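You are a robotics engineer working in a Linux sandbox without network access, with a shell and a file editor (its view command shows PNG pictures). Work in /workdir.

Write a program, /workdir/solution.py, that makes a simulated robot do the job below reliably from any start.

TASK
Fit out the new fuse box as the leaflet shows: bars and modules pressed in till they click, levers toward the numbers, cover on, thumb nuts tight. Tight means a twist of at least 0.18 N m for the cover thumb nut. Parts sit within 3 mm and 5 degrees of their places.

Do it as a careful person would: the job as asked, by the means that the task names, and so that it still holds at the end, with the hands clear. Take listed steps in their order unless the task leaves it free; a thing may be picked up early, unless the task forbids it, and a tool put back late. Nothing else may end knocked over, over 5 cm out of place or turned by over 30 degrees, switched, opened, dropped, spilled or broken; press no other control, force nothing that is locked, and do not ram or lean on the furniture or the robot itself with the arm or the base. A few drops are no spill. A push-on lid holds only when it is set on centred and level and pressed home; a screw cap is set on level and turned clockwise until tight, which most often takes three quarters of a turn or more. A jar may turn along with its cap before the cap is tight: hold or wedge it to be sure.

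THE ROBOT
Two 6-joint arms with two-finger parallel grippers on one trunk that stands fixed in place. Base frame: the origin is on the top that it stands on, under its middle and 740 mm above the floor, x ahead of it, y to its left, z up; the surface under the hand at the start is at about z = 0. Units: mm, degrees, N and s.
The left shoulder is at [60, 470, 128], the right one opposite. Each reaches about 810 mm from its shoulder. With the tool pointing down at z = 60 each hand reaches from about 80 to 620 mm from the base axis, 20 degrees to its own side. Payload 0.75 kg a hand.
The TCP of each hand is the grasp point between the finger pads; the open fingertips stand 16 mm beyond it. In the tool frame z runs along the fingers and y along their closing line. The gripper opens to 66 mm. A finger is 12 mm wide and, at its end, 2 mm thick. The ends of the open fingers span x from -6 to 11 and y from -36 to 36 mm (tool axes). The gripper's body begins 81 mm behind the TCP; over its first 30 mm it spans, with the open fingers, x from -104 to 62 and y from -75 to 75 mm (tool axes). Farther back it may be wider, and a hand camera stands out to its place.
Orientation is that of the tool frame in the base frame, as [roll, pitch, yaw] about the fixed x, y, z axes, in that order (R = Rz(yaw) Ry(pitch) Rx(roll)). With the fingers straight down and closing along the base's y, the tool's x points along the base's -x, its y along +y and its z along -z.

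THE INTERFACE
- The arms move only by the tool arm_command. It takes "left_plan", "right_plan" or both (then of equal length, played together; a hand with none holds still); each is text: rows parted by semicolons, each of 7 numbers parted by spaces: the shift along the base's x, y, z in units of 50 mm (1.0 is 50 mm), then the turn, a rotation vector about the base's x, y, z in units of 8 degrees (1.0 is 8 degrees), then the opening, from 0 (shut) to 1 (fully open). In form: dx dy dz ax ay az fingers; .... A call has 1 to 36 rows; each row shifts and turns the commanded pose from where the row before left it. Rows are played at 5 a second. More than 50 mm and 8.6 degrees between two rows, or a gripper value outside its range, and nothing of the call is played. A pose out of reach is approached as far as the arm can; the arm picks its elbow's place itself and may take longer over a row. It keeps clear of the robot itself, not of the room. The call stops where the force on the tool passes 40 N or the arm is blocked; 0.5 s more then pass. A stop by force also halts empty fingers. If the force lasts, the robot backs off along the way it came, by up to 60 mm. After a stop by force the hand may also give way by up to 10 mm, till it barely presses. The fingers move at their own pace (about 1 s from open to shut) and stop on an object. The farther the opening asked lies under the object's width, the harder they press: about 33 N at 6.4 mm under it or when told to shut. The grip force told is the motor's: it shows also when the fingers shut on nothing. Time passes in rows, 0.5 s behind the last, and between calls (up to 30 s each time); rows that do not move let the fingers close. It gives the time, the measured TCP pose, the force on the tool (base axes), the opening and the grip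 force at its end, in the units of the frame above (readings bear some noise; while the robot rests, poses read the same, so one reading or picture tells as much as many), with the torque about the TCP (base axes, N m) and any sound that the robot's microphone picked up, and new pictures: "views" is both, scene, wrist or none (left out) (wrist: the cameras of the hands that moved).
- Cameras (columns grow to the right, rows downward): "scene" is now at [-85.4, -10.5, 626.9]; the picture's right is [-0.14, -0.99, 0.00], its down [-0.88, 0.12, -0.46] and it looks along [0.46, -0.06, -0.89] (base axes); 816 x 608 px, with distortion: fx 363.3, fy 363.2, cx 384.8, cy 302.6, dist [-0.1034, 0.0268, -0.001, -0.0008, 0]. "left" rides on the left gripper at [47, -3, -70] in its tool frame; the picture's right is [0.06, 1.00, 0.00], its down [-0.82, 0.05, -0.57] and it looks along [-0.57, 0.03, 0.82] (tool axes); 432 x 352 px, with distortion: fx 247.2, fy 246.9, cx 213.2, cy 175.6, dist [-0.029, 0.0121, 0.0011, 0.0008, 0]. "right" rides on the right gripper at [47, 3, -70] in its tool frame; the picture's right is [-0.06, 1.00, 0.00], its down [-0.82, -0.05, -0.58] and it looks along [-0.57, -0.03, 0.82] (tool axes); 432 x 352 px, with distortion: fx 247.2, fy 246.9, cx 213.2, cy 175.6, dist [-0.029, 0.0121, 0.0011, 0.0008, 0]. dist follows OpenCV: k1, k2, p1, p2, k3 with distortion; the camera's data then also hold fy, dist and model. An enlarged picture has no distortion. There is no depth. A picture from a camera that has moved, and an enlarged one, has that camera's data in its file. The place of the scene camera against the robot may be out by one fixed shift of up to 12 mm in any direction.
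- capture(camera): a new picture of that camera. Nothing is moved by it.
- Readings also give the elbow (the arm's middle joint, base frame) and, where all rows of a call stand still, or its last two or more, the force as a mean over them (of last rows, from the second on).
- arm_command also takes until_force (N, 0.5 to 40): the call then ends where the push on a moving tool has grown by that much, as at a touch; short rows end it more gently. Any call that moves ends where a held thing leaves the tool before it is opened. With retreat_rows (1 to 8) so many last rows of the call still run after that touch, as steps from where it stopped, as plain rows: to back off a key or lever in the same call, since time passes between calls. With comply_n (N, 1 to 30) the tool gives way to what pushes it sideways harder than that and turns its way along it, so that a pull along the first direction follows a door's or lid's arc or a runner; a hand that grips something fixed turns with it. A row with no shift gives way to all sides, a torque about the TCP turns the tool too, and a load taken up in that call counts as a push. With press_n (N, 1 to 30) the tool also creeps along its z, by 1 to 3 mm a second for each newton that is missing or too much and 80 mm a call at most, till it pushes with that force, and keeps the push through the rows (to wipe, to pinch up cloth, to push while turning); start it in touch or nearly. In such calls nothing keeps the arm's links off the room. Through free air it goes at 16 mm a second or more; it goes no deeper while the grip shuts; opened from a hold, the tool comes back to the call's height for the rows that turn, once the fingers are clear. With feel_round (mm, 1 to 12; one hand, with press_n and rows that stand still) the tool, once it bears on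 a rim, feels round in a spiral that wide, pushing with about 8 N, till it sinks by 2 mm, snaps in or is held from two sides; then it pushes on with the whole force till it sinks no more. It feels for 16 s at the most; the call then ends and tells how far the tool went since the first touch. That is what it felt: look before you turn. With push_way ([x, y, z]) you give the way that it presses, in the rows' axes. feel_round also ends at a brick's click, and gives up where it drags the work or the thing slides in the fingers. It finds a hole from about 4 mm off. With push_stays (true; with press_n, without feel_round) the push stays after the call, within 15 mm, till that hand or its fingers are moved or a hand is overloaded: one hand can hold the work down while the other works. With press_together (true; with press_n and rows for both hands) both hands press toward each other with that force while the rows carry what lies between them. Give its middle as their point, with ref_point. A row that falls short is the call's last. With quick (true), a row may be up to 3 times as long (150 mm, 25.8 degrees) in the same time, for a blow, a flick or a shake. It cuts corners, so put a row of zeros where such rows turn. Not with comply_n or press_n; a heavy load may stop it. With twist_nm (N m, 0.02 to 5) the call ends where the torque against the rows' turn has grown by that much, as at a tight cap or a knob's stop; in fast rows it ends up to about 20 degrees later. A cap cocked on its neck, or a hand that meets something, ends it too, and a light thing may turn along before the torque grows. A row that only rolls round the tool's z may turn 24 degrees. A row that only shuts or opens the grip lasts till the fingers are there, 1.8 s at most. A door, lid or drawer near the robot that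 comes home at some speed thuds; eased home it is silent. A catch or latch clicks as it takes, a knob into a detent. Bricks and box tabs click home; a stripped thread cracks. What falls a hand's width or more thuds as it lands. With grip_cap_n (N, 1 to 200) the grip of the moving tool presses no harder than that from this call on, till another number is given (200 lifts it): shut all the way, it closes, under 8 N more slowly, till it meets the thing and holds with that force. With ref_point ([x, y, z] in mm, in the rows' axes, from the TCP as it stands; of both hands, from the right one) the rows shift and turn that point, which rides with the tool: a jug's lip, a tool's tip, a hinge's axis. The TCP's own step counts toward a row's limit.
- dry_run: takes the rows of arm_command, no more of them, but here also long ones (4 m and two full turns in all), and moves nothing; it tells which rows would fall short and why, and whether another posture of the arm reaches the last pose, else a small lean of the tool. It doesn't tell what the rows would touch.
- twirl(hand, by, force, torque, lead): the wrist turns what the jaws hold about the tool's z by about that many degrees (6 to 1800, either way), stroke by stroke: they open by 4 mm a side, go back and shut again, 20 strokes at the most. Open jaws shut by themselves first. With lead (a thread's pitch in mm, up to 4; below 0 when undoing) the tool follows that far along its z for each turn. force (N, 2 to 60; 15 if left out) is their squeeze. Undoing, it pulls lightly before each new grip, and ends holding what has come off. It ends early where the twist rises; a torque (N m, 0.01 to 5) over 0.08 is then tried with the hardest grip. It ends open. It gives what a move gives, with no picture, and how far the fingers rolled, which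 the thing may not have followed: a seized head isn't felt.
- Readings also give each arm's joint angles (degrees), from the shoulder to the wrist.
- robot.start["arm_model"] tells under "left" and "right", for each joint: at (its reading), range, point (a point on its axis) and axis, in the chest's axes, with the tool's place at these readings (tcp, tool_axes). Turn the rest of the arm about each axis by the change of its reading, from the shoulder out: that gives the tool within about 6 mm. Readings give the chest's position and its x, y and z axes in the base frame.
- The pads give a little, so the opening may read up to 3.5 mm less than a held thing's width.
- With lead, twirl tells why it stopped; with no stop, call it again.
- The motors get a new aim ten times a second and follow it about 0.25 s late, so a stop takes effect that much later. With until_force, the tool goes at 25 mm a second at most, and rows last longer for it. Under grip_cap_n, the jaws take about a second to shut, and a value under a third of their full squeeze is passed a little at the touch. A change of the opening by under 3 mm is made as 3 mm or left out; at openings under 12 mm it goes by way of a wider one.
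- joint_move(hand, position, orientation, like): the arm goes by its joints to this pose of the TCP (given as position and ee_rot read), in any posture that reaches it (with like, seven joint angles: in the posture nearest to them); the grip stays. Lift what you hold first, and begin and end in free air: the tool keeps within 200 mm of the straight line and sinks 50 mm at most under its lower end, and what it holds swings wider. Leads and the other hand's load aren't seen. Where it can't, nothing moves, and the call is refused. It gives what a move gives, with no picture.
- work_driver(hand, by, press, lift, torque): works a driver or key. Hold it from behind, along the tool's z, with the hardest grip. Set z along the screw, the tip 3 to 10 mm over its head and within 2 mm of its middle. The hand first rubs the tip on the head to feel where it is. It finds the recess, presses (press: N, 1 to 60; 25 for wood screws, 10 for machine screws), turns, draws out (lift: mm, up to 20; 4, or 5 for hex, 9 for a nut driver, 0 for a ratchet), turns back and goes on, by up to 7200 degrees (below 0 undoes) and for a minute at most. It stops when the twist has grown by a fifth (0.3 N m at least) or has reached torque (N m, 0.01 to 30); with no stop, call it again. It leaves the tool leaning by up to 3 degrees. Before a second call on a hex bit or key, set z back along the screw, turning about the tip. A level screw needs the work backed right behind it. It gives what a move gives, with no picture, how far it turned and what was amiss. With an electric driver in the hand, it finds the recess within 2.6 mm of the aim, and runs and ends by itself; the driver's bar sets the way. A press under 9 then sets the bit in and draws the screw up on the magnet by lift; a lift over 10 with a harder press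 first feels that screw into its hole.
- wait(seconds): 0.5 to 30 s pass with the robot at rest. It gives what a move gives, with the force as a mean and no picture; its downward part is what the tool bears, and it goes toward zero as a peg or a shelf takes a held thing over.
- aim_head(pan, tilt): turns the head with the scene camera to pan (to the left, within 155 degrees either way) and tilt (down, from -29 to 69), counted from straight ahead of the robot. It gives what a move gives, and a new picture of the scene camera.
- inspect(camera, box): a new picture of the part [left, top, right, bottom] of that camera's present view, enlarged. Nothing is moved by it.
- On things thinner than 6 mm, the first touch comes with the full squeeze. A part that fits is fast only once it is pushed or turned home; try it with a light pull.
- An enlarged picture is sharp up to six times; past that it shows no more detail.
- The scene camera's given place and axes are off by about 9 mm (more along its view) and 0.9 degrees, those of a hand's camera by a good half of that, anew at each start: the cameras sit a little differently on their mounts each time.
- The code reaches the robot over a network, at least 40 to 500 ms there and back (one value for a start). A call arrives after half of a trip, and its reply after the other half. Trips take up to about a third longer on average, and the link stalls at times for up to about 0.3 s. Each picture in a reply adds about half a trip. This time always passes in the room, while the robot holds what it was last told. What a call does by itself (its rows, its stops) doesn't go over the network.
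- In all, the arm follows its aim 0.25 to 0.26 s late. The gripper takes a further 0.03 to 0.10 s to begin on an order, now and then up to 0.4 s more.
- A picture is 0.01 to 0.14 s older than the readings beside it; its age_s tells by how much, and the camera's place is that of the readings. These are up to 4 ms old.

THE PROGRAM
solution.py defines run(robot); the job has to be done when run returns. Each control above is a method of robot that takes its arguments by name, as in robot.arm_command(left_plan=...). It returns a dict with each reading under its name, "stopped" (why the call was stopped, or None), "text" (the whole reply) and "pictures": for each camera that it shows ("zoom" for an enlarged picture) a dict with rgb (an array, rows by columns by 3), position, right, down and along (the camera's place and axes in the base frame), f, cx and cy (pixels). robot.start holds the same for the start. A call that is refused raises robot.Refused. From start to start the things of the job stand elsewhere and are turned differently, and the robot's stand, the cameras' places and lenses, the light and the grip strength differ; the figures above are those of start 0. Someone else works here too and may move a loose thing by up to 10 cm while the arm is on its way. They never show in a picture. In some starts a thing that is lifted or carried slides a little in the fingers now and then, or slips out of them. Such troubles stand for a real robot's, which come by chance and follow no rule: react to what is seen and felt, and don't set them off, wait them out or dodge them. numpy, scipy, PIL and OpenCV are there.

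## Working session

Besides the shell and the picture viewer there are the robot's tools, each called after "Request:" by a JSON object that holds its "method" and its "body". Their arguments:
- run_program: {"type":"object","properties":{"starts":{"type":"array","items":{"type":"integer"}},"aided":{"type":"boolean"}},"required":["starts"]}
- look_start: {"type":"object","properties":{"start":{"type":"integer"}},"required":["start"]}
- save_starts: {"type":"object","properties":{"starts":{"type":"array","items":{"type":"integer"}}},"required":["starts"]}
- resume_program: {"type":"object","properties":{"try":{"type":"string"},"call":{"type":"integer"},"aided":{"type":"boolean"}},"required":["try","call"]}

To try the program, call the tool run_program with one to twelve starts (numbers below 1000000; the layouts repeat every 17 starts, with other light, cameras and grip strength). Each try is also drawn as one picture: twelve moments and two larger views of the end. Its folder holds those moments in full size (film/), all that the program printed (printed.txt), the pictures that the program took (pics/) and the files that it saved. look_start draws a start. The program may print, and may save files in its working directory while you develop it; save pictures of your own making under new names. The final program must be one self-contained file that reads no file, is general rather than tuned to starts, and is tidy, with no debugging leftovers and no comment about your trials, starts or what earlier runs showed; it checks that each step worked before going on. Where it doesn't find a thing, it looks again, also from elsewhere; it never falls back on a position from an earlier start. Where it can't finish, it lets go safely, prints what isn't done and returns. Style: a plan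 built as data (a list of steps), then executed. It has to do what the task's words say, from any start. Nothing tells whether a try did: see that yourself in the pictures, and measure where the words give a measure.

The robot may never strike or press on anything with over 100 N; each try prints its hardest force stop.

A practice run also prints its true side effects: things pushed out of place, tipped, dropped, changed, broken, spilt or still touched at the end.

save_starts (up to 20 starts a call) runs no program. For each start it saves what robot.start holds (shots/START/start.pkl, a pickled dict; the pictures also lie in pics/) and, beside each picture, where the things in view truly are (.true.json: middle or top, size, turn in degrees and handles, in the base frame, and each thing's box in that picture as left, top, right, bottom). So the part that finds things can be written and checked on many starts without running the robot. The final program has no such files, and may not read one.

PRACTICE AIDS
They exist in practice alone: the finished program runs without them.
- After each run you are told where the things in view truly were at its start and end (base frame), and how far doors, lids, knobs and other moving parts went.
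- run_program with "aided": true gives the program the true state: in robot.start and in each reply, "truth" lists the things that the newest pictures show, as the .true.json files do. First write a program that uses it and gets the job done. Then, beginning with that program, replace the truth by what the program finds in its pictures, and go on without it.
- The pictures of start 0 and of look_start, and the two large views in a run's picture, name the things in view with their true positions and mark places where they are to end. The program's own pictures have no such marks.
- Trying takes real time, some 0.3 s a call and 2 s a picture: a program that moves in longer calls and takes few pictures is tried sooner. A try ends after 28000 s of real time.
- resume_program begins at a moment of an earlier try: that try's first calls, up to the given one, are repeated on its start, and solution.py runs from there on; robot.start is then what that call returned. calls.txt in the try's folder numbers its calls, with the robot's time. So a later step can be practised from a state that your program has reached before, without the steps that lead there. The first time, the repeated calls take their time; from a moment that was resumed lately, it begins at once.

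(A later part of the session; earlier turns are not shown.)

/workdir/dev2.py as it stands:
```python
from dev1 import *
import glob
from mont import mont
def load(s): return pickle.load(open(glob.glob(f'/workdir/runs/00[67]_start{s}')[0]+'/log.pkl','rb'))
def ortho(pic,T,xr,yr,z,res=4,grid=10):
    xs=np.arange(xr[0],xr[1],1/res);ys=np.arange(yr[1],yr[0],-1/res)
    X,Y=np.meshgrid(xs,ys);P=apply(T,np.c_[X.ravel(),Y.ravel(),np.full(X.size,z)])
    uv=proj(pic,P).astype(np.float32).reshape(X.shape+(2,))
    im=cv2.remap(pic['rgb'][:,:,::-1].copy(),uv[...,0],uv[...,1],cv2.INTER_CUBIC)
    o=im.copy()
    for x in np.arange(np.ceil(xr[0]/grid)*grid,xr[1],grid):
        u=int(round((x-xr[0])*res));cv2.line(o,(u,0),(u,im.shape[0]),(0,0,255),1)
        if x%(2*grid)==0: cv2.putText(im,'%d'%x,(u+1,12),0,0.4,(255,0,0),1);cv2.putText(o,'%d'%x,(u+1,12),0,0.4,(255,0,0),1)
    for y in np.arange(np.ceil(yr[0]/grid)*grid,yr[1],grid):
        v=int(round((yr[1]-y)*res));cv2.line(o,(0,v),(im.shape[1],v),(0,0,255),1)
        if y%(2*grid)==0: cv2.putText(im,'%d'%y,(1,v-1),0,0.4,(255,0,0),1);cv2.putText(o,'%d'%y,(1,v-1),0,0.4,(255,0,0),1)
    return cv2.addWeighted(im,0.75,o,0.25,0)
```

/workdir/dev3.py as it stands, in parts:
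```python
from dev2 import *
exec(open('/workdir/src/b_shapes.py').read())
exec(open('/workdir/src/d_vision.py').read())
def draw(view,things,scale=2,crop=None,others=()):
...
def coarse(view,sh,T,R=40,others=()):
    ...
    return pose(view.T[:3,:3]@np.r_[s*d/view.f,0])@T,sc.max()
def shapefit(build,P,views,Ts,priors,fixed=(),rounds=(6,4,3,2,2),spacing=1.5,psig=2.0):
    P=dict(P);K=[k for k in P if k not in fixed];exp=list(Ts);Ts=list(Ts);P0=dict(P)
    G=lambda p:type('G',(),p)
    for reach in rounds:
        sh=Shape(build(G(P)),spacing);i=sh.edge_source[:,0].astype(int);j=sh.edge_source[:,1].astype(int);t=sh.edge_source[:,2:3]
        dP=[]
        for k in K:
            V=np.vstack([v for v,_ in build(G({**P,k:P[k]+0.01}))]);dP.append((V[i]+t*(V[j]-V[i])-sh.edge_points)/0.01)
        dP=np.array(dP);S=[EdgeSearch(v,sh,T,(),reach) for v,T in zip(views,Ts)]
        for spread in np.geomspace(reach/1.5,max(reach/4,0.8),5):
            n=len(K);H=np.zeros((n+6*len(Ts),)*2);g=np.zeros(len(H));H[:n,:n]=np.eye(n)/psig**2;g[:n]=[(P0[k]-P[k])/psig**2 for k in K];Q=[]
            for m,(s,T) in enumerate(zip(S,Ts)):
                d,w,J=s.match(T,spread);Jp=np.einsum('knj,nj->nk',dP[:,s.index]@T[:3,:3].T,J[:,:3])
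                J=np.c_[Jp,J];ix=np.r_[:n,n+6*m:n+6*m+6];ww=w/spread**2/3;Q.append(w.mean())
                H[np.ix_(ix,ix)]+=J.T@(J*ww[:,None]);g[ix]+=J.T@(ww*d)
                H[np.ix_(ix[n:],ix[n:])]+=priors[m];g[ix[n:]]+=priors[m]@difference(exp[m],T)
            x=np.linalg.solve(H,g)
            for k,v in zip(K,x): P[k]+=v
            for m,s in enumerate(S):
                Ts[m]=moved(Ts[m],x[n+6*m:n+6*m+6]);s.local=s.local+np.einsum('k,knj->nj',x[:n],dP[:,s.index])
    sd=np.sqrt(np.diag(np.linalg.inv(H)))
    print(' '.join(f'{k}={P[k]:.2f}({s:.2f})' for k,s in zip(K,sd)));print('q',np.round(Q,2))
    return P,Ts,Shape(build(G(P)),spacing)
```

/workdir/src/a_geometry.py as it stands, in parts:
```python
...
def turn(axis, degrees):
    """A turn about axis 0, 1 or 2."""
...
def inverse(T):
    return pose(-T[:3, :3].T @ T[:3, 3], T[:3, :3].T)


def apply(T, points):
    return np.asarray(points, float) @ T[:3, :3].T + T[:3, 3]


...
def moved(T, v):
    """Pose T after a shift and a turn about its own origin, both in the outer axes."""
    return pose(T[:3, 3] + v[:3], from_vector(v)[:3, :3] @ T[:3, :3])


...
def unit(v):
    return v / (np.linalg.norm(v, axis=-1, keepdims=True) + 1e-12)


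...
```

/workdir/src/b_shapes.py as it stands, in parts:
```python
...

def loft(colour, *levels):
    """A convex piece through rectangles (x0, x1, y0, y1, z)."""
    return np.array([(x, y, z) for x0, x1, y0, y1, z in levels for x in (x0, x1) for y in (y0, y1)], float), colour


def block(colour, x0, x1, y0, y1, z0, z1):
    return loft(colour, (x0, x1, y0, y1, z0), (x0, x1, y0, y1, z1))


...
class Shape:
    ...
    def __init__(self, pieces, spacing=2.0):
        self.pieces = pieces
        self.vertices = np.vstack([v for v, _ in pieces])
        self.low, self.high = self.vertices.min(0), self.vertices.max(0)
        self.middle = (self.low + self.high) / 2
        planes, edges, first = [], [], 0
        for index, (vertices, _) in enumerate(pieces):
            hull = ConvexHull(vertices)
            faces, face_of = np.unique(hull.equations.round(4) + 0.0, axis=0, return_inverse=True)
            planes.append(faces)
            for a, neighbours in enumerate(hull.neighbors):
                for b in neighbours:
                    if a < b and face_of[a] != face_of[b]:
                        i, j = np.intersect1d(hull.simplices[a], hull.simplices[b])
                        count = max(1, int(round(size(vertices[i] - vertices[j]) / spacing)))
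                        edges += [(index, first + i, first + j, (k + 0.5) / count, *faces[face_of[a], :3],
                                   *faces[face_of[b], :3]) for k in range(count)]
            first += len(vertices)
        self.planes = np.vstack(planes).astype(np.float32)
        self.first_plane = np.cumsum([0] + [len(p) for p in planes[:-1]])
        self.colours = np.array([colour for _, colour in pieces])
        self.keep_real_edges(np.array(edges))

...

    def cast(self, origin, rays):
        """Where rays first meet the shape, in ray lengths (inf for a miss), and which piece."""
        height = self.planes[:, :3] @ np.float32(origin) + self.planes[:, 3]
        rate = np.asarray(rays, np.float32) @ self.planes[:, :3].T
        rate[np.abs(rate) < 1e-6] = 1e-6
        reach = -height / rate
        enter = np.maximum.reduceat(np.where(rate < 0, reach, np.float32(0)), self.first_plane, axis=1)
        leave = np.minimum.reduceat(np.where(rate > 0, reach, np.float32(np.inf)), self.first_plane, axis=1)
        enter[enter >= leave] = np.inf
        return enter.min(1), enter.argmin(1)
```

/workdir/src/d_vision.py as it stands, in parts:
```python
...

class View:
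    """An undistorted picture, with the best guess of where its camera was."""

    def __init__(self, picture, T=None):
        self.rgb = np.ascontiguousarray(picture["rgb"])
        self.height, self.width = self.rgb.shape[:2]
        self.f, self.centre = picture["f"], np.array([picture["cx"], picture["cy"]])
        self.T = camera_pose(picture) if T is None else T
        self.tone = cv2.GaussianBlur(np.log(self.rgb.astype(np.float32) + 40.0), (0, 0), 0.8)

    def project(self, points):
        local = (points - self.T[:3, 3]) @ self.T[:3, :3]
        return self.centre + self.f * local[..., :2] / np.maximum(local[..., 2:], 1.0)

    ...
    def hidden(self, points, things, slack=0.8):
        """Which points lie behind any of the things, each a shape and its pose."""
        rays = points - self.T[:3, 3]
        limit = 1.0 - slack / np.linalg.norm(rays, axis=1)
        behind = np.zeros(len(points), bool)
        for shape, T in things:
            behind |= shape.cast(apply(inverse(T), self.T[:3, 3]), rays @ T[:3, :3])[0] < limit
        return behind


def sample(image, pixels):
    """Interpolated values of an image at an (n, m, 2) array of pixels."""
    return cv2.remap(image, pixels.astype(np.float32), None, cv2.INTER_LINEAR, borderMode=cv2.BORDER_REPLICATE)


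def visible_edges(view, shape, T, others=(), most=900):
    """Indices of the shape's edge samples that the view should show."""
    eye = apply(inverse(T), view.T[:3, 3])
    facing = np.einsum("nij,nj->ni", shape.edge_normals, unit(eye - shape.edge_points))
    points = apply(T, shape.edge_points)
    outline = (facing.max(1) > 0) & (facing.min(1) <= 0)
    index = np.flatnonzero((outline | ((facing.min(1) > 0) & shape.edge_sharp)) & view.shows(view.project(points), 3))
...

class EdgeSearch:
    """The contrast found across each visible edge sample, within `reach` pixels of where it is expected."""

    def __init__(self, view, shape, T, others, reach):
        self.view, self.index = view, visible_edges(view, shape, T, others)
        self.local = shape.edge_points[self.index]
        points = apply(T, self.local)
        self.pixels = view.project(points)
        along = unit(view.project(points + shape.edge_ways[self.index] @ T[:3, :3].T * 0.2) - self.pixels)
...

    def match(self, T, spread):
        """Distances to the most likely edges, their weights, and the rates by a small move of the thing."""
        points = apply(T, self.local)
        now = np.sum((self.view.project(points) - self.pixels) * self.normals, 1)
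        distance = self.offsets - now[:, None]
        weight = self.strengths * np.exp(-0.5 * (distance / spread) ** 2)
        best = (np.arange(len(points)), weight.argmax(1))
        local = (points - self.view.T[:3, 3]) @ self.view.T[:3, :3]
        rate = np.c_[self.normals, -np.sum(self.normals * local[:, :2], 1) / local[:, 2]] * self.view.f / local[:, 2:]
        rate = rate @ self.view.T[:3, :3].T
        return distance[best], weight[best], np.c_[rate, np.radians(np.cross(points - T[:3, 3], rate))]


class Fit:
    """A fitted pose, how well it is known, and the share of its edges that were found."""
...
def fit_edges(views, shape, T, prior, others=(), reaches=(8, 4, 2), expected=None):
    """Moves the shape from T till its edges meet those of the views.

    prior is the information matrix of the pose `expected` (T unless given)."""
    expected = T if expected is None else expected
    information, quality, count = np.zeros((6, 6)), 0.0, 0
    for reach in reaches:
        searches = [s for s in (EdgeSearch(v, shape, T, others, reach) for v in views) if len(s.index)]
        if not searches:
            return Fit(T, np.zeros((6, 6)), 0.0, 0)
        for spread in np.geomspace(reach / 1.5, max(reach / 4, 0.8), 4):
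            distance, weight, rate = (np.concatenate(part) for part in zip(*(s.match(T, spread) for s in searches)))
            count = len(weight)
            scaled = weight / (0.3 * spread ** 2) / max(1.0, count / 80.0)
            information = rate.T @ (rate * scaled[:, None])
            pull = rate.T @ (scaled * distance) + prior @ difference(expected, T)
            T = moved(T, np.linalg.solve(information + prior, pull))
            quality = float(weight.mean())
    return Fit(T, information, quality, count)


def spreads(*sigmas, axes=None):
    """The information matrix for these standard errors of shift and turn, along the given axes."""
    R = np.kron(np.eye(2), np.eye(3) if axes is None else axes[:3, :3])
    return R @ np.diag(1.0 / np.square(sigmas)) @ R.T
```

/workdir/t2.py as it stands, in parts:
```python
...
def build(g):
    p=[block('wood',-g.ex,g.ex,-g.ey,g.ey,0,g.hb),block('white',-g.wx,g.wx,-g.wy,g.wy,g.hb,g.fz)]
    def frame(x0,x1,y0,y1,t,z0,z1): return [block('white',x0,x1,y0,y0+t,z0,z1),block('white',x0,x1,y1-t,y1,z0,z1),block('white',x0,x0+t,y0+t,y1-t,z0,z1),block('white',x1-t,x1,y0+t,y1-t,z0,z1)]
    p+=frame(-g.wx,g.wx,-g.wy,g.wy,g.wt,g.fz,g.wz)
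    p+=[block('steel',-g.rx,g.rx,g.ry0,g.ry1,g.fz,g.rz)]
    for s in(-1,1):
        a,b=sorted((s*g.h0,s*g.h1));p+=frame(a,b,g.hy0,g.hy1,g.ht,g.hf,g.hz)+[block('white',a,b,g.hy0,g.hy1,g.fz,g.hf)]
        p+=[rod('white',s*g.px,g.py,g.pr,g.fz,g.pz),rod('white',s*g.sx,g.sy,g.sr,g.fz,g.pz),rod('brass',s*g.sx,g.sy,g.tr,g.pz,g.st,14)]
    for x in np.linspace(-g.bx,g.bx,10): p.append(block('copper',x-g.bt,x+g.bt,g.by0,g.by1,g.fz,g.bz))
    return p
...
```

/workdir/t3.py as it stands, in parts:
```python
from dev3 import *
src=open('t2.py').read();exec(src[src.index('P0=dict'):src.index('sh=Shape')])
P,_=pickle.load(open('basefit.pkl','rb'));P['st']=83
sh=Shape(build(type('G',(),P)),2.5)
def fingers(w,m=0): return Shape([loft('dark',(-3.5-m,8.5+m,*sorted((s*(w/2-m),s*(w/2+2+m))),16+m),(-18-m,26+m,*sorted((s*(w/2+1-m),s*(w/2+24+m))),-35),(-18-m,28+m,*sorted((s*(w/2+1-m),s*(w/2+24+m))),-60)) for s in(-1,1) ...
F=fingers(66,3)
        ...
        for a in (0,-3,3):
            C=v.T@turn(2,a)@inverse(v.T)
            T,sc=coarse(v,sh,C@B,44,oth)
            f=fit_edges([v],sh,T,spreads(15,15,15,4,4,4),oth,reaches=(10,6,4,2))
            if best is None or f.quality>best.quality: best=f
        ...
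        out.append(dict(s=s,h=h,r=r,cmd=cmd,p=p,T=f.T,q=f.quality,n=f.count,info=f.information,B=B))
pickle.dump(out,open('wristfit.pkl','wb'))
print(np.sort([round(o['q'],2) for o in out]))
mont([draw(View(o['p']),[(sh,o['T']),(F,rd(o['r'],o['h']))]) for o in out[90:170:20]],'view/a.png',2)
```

View /workdir/view/a.png

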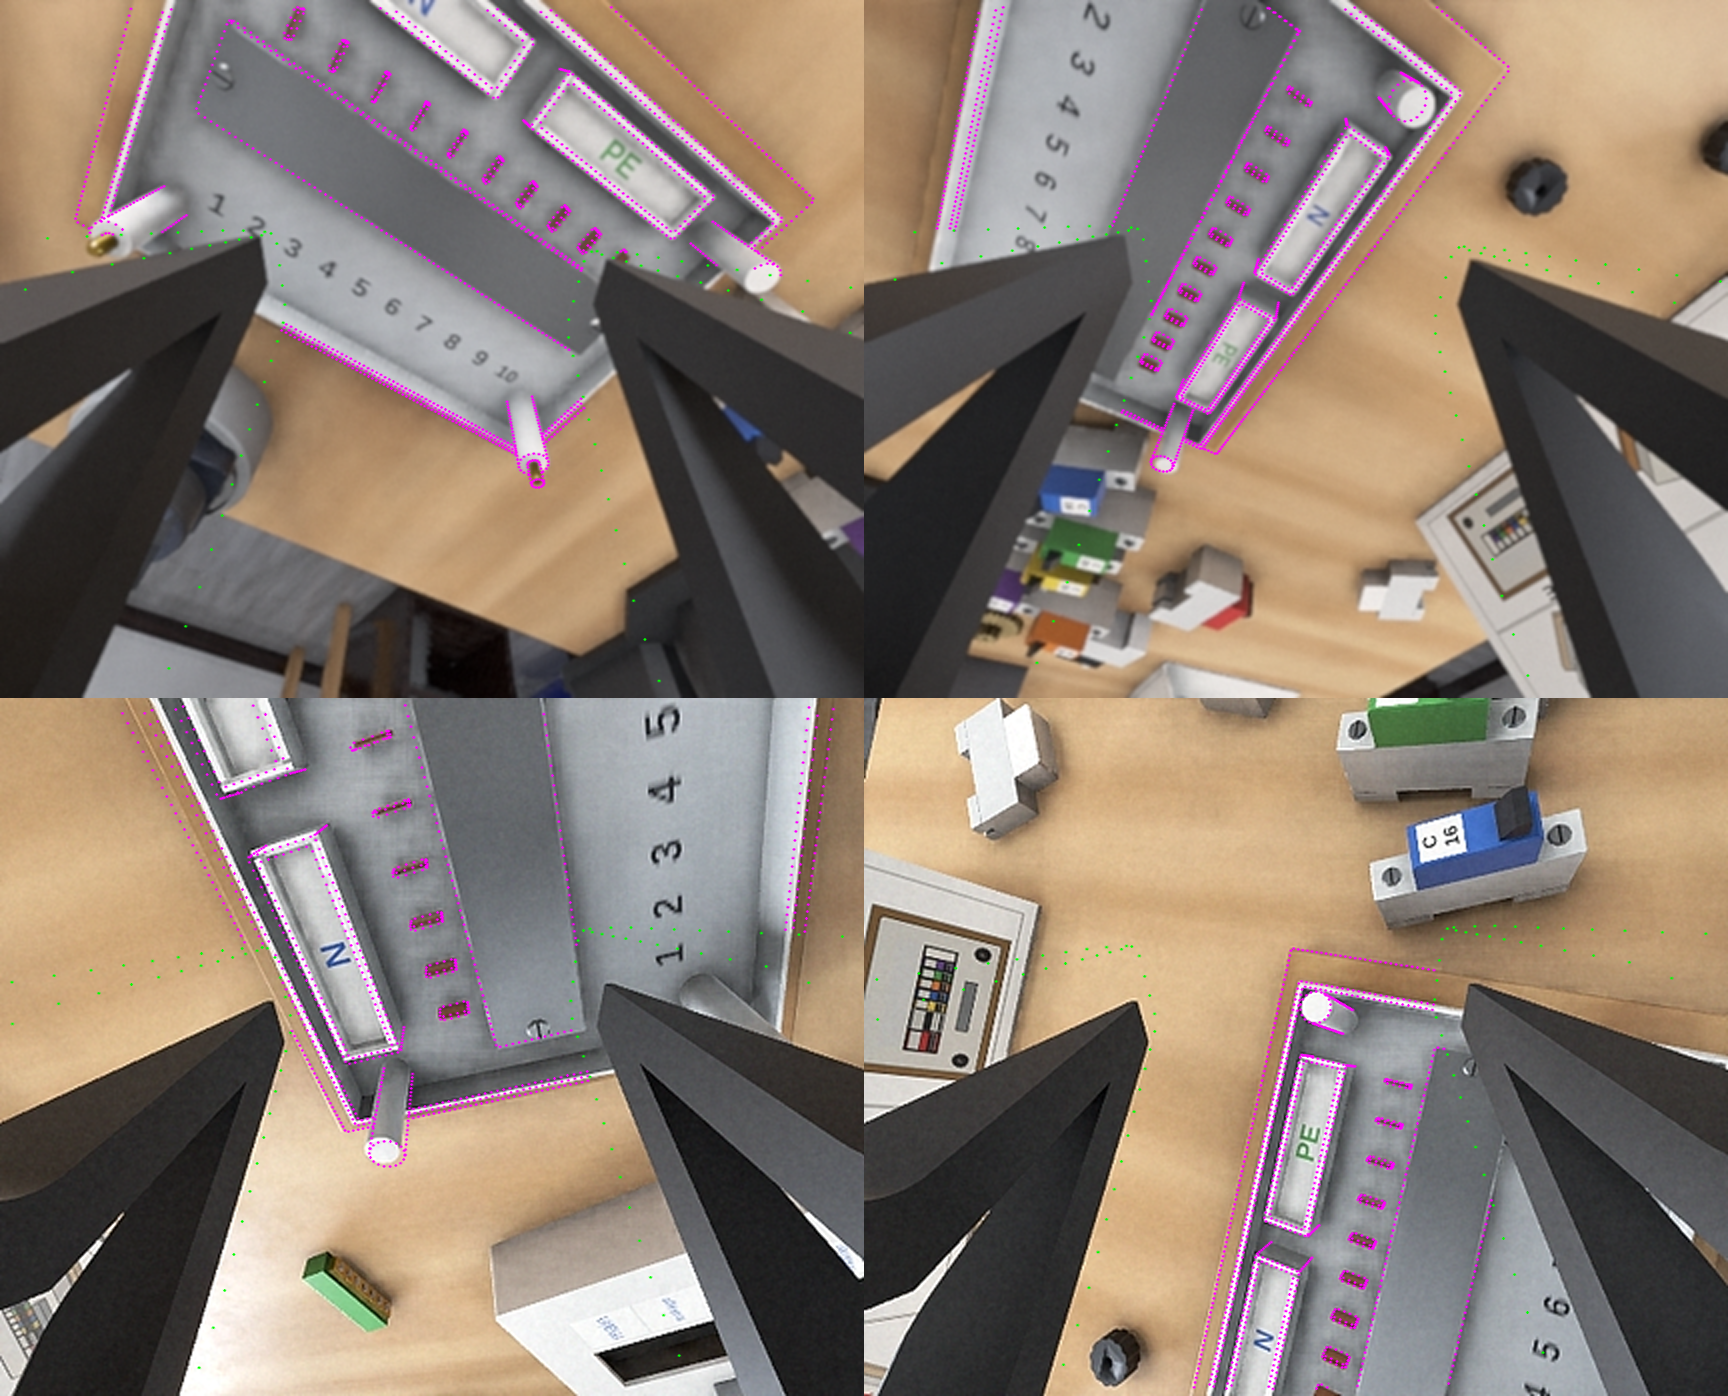

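```bash
cd /workdir; python3 - <<'EOF'
s=open('src/b_shapes.py').read()
s=s.replace('''def loft(colour''','''COLOURS = {"table": (215, 175, 120), "wood": (190, 148, 95), "white": (220, 220, 220), "grey": (198, 198, 196),
           "floor": (165, 167, 167), "steel": (118, 121, 121), "copper": (130, 70, 48), "brass": (170, 125, 35),
           "dark": (42, 42, 44), "red": (200, 48, 48), "yellow": (215, 180, 40), "blue": (50, 100, 200),
           "orange": (215, 115, 40), "green": (70, 160, 70), "purple": (110, 50, 160), "slate": (135, 142, 152)}


def loft(colour''',1)
s=s.replace('''        self.colours = np.array([colour for _, colour in pieces])
''','''        self.plane_piece = np.repeat(np.arange(len(planes)), [len(p) for p in planes])
        self.colours = np.array([colour for _, colour in pieces])
        self.rgb = np.array([COLOURS[colour] for _, colour in pieces], float)
''')
i=s.index('    def cast(')
s=s[:i]+'''    def cast(self, origin, rays):
        """Where rays first meet the shape, in ray lengths (inf for a miss), and on which plane."""
        rays = np.asarray(rays, np.float32)
        depth, plane = np.full(len(rays), np.inf), np.zeros(len(rays), int)
        with np.errstate(divide="ignore", invalid="ignore"):
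            ends = (np.array([self.low, self.high])[:, None] - origin) / rays
        near = np.flatnonzero(np.maximum(ends.min(0).max(1), 0) <= ends.max(0).min(1) + 1e-4)
        if len(near):
            rate = self.planes[:, :3] @ rays[near].T
            rate[np.abs(rate) < 1e-6] = 1e-6
            reach = -(self.planes[:, :3] @ np.float32(origin) + self.planes[:, 3])[:, None] / rate
            inward, outward = np.where(rate < 0, reach, np.float32(0)), np.where(rate > 0, reach, np.float32(np.inf))
            spans = list(zip(self.first_plane, [*self.first_plane[1:], len(self.planes)]))
            enter = np.array([inward[a:b].max(0) for a, b in spans])
            enter[enter >= np.array([outward[a:b].min(0) for a, b in spans])] = np.inf
            depth[near] = enter.min(0)
            plane[near] = np.where(self.plane_piece[:, None] == enter.argmin(0), inward, -1).argmax(0)
        return depth, plane
'''
open('src/b_shapes.py','w').write(s)

s=open('src/d_vision.py').read()
s=s.replace('''self.tone = cv2.GaussianBlur(np.log(self.rgb.astype(np.float32) + 40.0), (0, 0), 0.8)''','''self.tone = cv2.GaussianBlur(tone_of(self.rgb), (0, 0), 0.8)''')
s=s.replace('''class View:''','''def tone_of(rgb):
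    return np.log(np.asarray(rgb, np.float32) + 40.0)


class View:''')
s=s.replace('''        return behind

''','''        return behind

    def expected_tones(self, pixels, things):
        """The tones that the things on the table should give these pixels."""
        rays, nearest = self.rays(pixels), np.full(len(pixels), np.inf)
        rgb = np.tile(np.array(COLOURS["table"], float), (len(pixels), 1))
        for shape, T in things:
            depth, plane = shape.cast(apply(inverse(T), self.T[:3, 3]), rays @ T[:3, :3])
            front = depth < nearest
            shade = 0.78 + 0.22 * (shape.planes[plane[front], :3] @ T[2, :3])
            rgb[front], nearest[front] = shape.rgb[shape.plane_piece[plane[front]]] * shade[:, None], depth[front]
        return tone_of(rgb)

''')
i=s.index('class EdgeSearch');j=s.index('    def match(')
s=s[:i]+'''def agreement(step, expected, faint):
    """How much a step in tone looks like an edge with the expected step, from 0 to 1."""
    squared = np.sum(step * step, -1)
    lean = np.sum(step * expected, -1) / np.sqrt(squared + 1e-8) - 0.35 * np.linalg.norm(expected, axis=-1)
    return squared / (squared + faint ** 2) * np.clip(0.55 + lean / 0.15, 0, 1)


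class Outline:
    """The edges of a thing that a view should show, and the step in tone across each."""

    def __init__(self, view, shape, T, others=(), most=500):
        self.view, self.index = view, visible_edges(view, shape, T, others, most)
        self.local, self.ways = shape.edge_points[self.index], shape.edge_ways[self.index]
        self.place(T)
        sides = np.vstack([self.pixels + 0.7 * self.normals, self.pixels - 0.7 * self.normals])
        tones = view.expected_tones(sides, [(shape, T), *others]).reshape(2, -1, 3)
        self.steps = tones[0] - tones[1]
        self.offsets = self.strengths = None

    def place(self, T):
        points = apply(T, self.local)
        self.pixels = self.view.project(points)
        self.along = unit(self.view.project(points + self.ways @ T[:3, :3].T * 0.2) - self.pixels)
        self.normals = self.along[:, ::-1] * (1, -1)

    def search(self, T, reach):
        """Finds the candidate edges within `reach` pixels across each sample."""
        self.place(T)
        steps = np.arange(-reach - 2, reach + 2.01, 0.5)
        line = self.pixels[:, None] + steps[:, None] * self.normals[:, None]
        profile = sum(sample(self.view.tone, line + side * self.along[:, None]) for side in (-1.5, 0, 1.5)) / 3
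        change = profile[:, 2:] - profile[:, :-2]
        slope = np.linalg.norm(change, axis=2)
        before, here, after = slope[:, :-4], slope[:, 2:-2], slope[:, 4:]
        peak = (here >= slope[:, 1:-3]) & (here > slope[:, 3:-1])
        self.offsets = steps[3:-3] + np.clip((after - before) / (2 * (2 * here - before - after) + 1e-6), -0.5, 0.5)
        self.strengths = peak * agreement(change[:, 2:-2], self.steps[:, None], 0.04)

'''+s[j:]
s=s.replace('''    for reach in reaches:
        searches = [s for s in (EdgeSearch(v, shape, T, others, reach) for v in views) if len(s.index)]
        if not searches:
            return Fit(T, np.zeros((6, 6)), 0.0, 0)
''','''    for stage, reach in enumerate(reaches):
        if stage % 2 == 0:
            searches = [s for s in (Outline(v, shape, T, others) for v in views) if len(s.index)]
        if not searches:
            return Fit(T, np.zeros((6, 6)), 0.0, 0)
        for outline in searches:
            outline.search(T, reach)
''')
s+='''

def hunt(view, shape, T, prior, others=(), seed=0):
    """The pose near T, within the prior's spread, whose edges agree best with the view; by a narrowing search."""
    outline = Outline(view, shape, T, others, 110)
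    if len(outline.index) < 12:
        return T
    random = np.random.default_rng(seed)
    arms = outline.local @ T[:3, :3].T
    normals = outline.normals[None, :, :, None].astype(np.float32)
    moves = random.standard_normal((700, 6)) @ np.linalg.cholesky(np.linalg.inv(prior)).T
    for blur in (3.0, 2.4, 1.8, 1.4, 1.0, 1.0):
        slopes = view.slopes(blur)
        turns = Rotation.from_rotvec(moves[:, 3:], degrees=True).as_matrix()
        pixels = view.project(arms @ turns.transpose(0, 2, 1) + (T[:3, 3] + moves[:, None, :3]))
        change = sample(slopes[0], pixels) * normals[:, :, 0] + sample(slopes[1], pixels) * normals[:, :, 1]
        score = agreement(change, outline.steps, 0.07 / blur).mean(1) - 0.002 * np.sum(moves @ prior * moves, 1)
        best = moves[np.argsort(-score)[:16]]
        moves = np.vstack([best, np.repeat(best, 20, 0) + 0.5 * random.standard_normal((320, 16)) / 4 @ (best - best.mean(0))])
    return moved(T, best[0])
'''
s=s.replace('''    def project(self''','''        self.slope_maps = {}

    def slopes(self, blur):
        if blur not in self.slope_maps:
            smooth = cv2.GaussianBlur(self.tone, (0, 0), blur)
            self.slope_maps[blur] = cv2.Sobel(smooth, -1, 1, 0) / 8, cv2.Sobel(smooth, -1, 0, 1) / 8
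        return self.slope_maps[blur]

    def project(self''').replace('''0.8)

        self.slope_maps''','''0.8)
        self.slope_maps''')
open('src/d_vision.py','w').write(s)
s=open('dev3.py').read()
s=s.replace("S=[EdgeSearch(v,sh,T,(),reach) for v,T in zip(views,Ts)]","S=[Outline(v,sh,T,o,1500) for v,T,o in zip(views,Ts,oth or [()]*len(Ts))];[s.search(T,reach) for s,T in zip(S,Ts)]").replace("psig=2.0)","psig=2.0,oth=None)")
s="import os;os.environ['OPENBLAS_NUM_THREADS']='1'\n"+s+"cv2.setNumThreads(1)\n"
open('dev3.py','w').write(s)
s=open('t2.py').read()
s=s.replace("block('white',-g.wx,g.wx,-g.wy,g.wy,g.hb,g.fz)]","block('floor',-g.wx+g.wt,g.wx-g.wt,-g.wy+g.wt,g.wy-g.wt,g.hb,g.fz)]").replace("g.wt,g.fz,g.wz)","g.wt,g.hb,g.wz)")
open('t2.py','w').write(s)
s=open('t3.py').read()
s=s.replace('''            C=v.T@turn(2,a)@inverse(v.T)
            T,sc=coarse(v,sh,C@B,44,oth)
            f=fit_edges([v],sh,T,spreads(15,15,15,4,4,4),oth,reaches=(10,6,4,2))''','''            if a==0: T,sc=coarse(v,sh,B,44,oth)
            T1=hunt(v,sh,T,spreads(4,4,4,2,2,2.5),oth,seed=a+3)
            f=fit_edges([v],sh,T1,spreads(15,15,15,4,4,4),oth,reaches=(6,4,3,2))''').replace('k%3==0','k%6==0').replace("print(np.sort([round(o['q'],2) for o in out]))","print(np.percentile([o['q'] for o in out],[0,2,5,10,25,50,75,100]).round(2))").replace('>0.68','>0.55')
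open('t3.py','w').write(s)
EOF
time python3 t3.py
cat > t4.py <<'EOF'
from dev3 import *
src=open('t2.py').read();exec(src[src.index('P0=dict'):src.index('sh=Shape')])
src=open('t3.py').read();exec(src[src.index('def fingers'):src.index('out=[]')])
P,Ts=pickle.load(open('basefit.pkl','rb'));P['st']=83
out=pickle.load(open('wristfit.pkl','rb'))
sel=[o for o in out if o['q']>0.5][::4]
views=[View(o['p']) for o in sel];oth=[[(F,rd(o['r'],o['h']))] for o in sel];T2=[o['T'] for o in sel]
for s,T in zip(range(17,27),Ts):
    if s!=23: views.append(View(load(s)['zoom'][0][1]));oth.append(());T2.append(T)
P['bx']=81
P,T2,sh=shapefit(build,P,views,T2,[spreads(20,20,20,3,3,3)]*len(T2),fixed=('bx',),rounds=(5,4,3,2,2),psig=1.5,oth=oth)
pickle.dump((P,Ts),open('basefit.pkl','wb'))
EOF
time python3 t4.py | head -1
```

```text
30 0 left 0.51 477 [-10.7  -5.9   3.6   0.6  -3.7  -0.9] [-68.  36.  58. -18.  66. 123.]
30 6 left 0.47 514 [-8.9 -8.6  3.4  0.7 -3.1 -0.9] [-72.  40.  41.  -1. 100.  76.]
30 12 left 0.43 430 [-10.9  -1.   -6.5  -0.2  -3.8  -1.1] [-61.  24.  82. -40.  75. -86.]
30 18 left 0.51 718 [-10.9  -6.    3.7   0.1  -3.6  -0.6] [-74.  44.  30.  -0. 109. 121.]
30 24 left 0.49 532 [-2.1 -9.8 -2.5  0.7 -2.4 -0.8] [-71.  30.  63.  -0.  88. -40.]
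30 30 left 0.47 519 [-7.9 -8.9  3.1  0.9 -3.  -1.1] [-69.  38.  48.  -1.  96.  70.]
30 36 left 0.47 397 [-7.6 -8.7  1.1  0.8 -2.9 -1.2] [-67.  40.  47. -10. 107.  62.]
30 42 right 0.58 462 [ 5.4  9.4 -4.3 -3.3 -2.6  5.1] [  73.   34.   54.    0.   94. -129.]
30 48 right 0.65 530 [ 5.  -9.4 -4.4 -2.5 -2.5  5.4] [70. 30. 64.  1. 87. -2.]
30 54 right 0.59 617 [ 7.   2.1  0.6 -3.  -1.8  3.9] [ 76.  47.  32. -14. 111. -94.]
30 60 right 0.61 565 [-12.4   4.9  -4.9  -0.4  -4.2   5.7] [ 58.  36.  61.  38.  89. 127.]
30 66 right 0.67 577 [ 7.7 -4.8  5.6 -3.1 -0.6  4.3] [ 78.  20.  84. -28. 104. -17.]
30 72 right 0.62 435 [-4.4 -8.4 -4.6 -1.5 -1.8  5.6] [60. 14. 81. 10. 97. 58.]
30 78 right 0.55 618 [-2.5 -9.9 -8.3 -1.9 -2.6  5.9] [76. 23. 74. -0. 82. 70.]
[0.42 0.45 0.47 0.49 0.52 0.57 0.61 0.67]
hb=22.43(0.11) ex=134.84(0.05) ey=97.87(0.04) wx=116.80(0.04) wy=81.73(0.03) wz=42.96(0.11) wt=2.61(0.01) px=104.03(0.04) py=60.03(0.04) pz=75.60(0.13) sx=98.15(0.03) sy=-60.25(0.03) fz=27.85(0.12) rx=100.77(0.05) ry0=-17.30(0.02) ry1=16.55(0.03) rz=33.44(0.12) by0=23.87(0.03) by1=34.81(0.03) bz=37.17(0.13) bt=0.43(0.01) h0=7.91(0.03) h1=84.30(0.04) hy0=50.92(0.03) hy1=72.37(0.03) hz=45.52(0.12) ht=2.71(0.02) hf=34.01(1.50) pr=6.13(0.02) sr=7.12(0.02) tr=2.77(0.03) st=85.31(0.16)
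real	0m42.545s
user	0m40.368s
sys	0m1.920s

real	0m11.724s
user	0m10.622s
sys	0m0.943s
```

```bash
cd /workdir; ls -la . src runs; wc -l src/*.py dev*.py t*.py
```

```text
.:
total 112700
drwxr-xr-x  9 agent agent      4096 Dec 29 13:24 .
drwxr-xr-x 22 root  root       4096 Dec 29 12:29 ..
drwxr-xr-x  2 agent agent      4096 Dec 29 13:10 __pycache__
-rw-r--r--  1 agent agent      2554 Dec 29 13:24 basefit.pkl
-rw-r--r--  1 agent agent      2031 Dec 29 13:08 dev0.py
-rw-r--r--  1 agent agent      2601 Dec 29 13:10 dev1.py
-rw-r--r--  1 agent agent      1084 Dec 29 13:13 dev2.py
-rw-r--r--  1 agent agent      3215 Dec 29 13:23 dev3.py
-rw-r--r--  1 agent agent       618 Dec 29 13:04 mont.py
drwxr-xr-x  2 agent agent      4096 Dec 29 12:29 pics
drwxr-xr-x 19 agent agent      4096 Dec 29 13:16 runs
drwxr-xr-x 19 agent agent      4096 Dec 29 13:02 shots
-rw-r--r--  1 agent agent      2081 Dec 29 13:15 solution.py
drwxr-xr-x  2 agent agent      4096 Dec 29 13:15 src
drwxr-xr-x  3 agent agent      4096 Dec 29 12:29 start0
-rw-r--r--  1 agent agent      2229 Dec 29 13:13 t1.py
-rw-r--r--  1 agent agent      1721 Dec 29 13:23 t2.py
-rw-r--r--  1 agent agent      1479 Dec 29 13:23 t3.py
-rw-r--r--  1 agent agent       710 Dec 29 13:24 t4.py
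drwxr-xr-x  2 agent agent      4096 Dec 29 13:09 view
-rw-r--r--  1 agent agent 115316191 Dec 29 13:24 wristfit.pkl

runs:
total 76
drwxr-xr-x 19 agent agent 4096 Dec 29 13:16 .
drwxr-xr-x  9 agent agent 4096 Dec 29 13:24 ..
drwxr-xr-x  3 agent agent 4096 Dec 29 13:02 002_start1
drwxr-xr-x  4 agent agent 4096 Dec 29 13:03 003_start4
drwxr-xr-x  4 agent agent 4096 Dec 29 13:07 004_start4
drwxr-xr-x  4 agent agent 4096 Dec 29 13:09 005_start4
drwxr-xr-x  4 agent agent 4096 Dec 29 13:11 006_start17
drwxr-xr-x  4 agent agent 4096 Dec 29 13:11 006_start18
drwxr-xr-x  4 agent agent 4096 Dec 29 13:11 006_start19
drwxr-xr-x  4 agent agent 4096 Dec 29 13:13 007_start20
drwxr-xr-x  4 agent agent 4096 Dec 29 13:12 007_start21
drwxr-xr-x  4 agent agent 4096 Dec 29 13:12 007_start22
drwxr-xr-x  4 agent agent 4096 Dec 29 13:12 007_start23
drwxr-xr-x  4 agent agent 4096 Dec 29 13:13 007_start24
drwxr-xr-x  4 agent agent 4096 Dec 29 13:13 007_start25
drwxr-xr-x  4 agent agent 4096 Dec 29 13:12 007_start26
drwxr-xr-x  4 agent agent 4096 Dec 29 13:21 008_start27
drwxr-xr-x  4 agent agent 4096 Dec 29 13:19 008_start30
drwxr-xr-x  4 agent agent 4096 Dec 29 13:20 008_start31

src:
total 36
drwxr-xr-x 2 agent agent 4096 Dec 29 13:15 .
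drwxr-xr-x 9 agent agent 4096 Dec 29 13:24 ..
-rw-r--r-- 1 agent agent 4114 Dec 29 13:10 a_geometry.py
-rw-r--r-- 1 agent agent 5587 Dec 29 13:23 b_shapes.py
-rw-r--r-- 1 agent agent 9624 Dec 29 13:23 d_vision.py
  125 src/a_geometry.py
   99 src/b_shapes.py
  190 src/d_vision.py
   37 dev0.py
   48 dev1.py
   17 dev2.py
   47 dev3.py
   23 t1.py
   22 t2.py
   24 t3.py
   12 t4.py
  644 total
```

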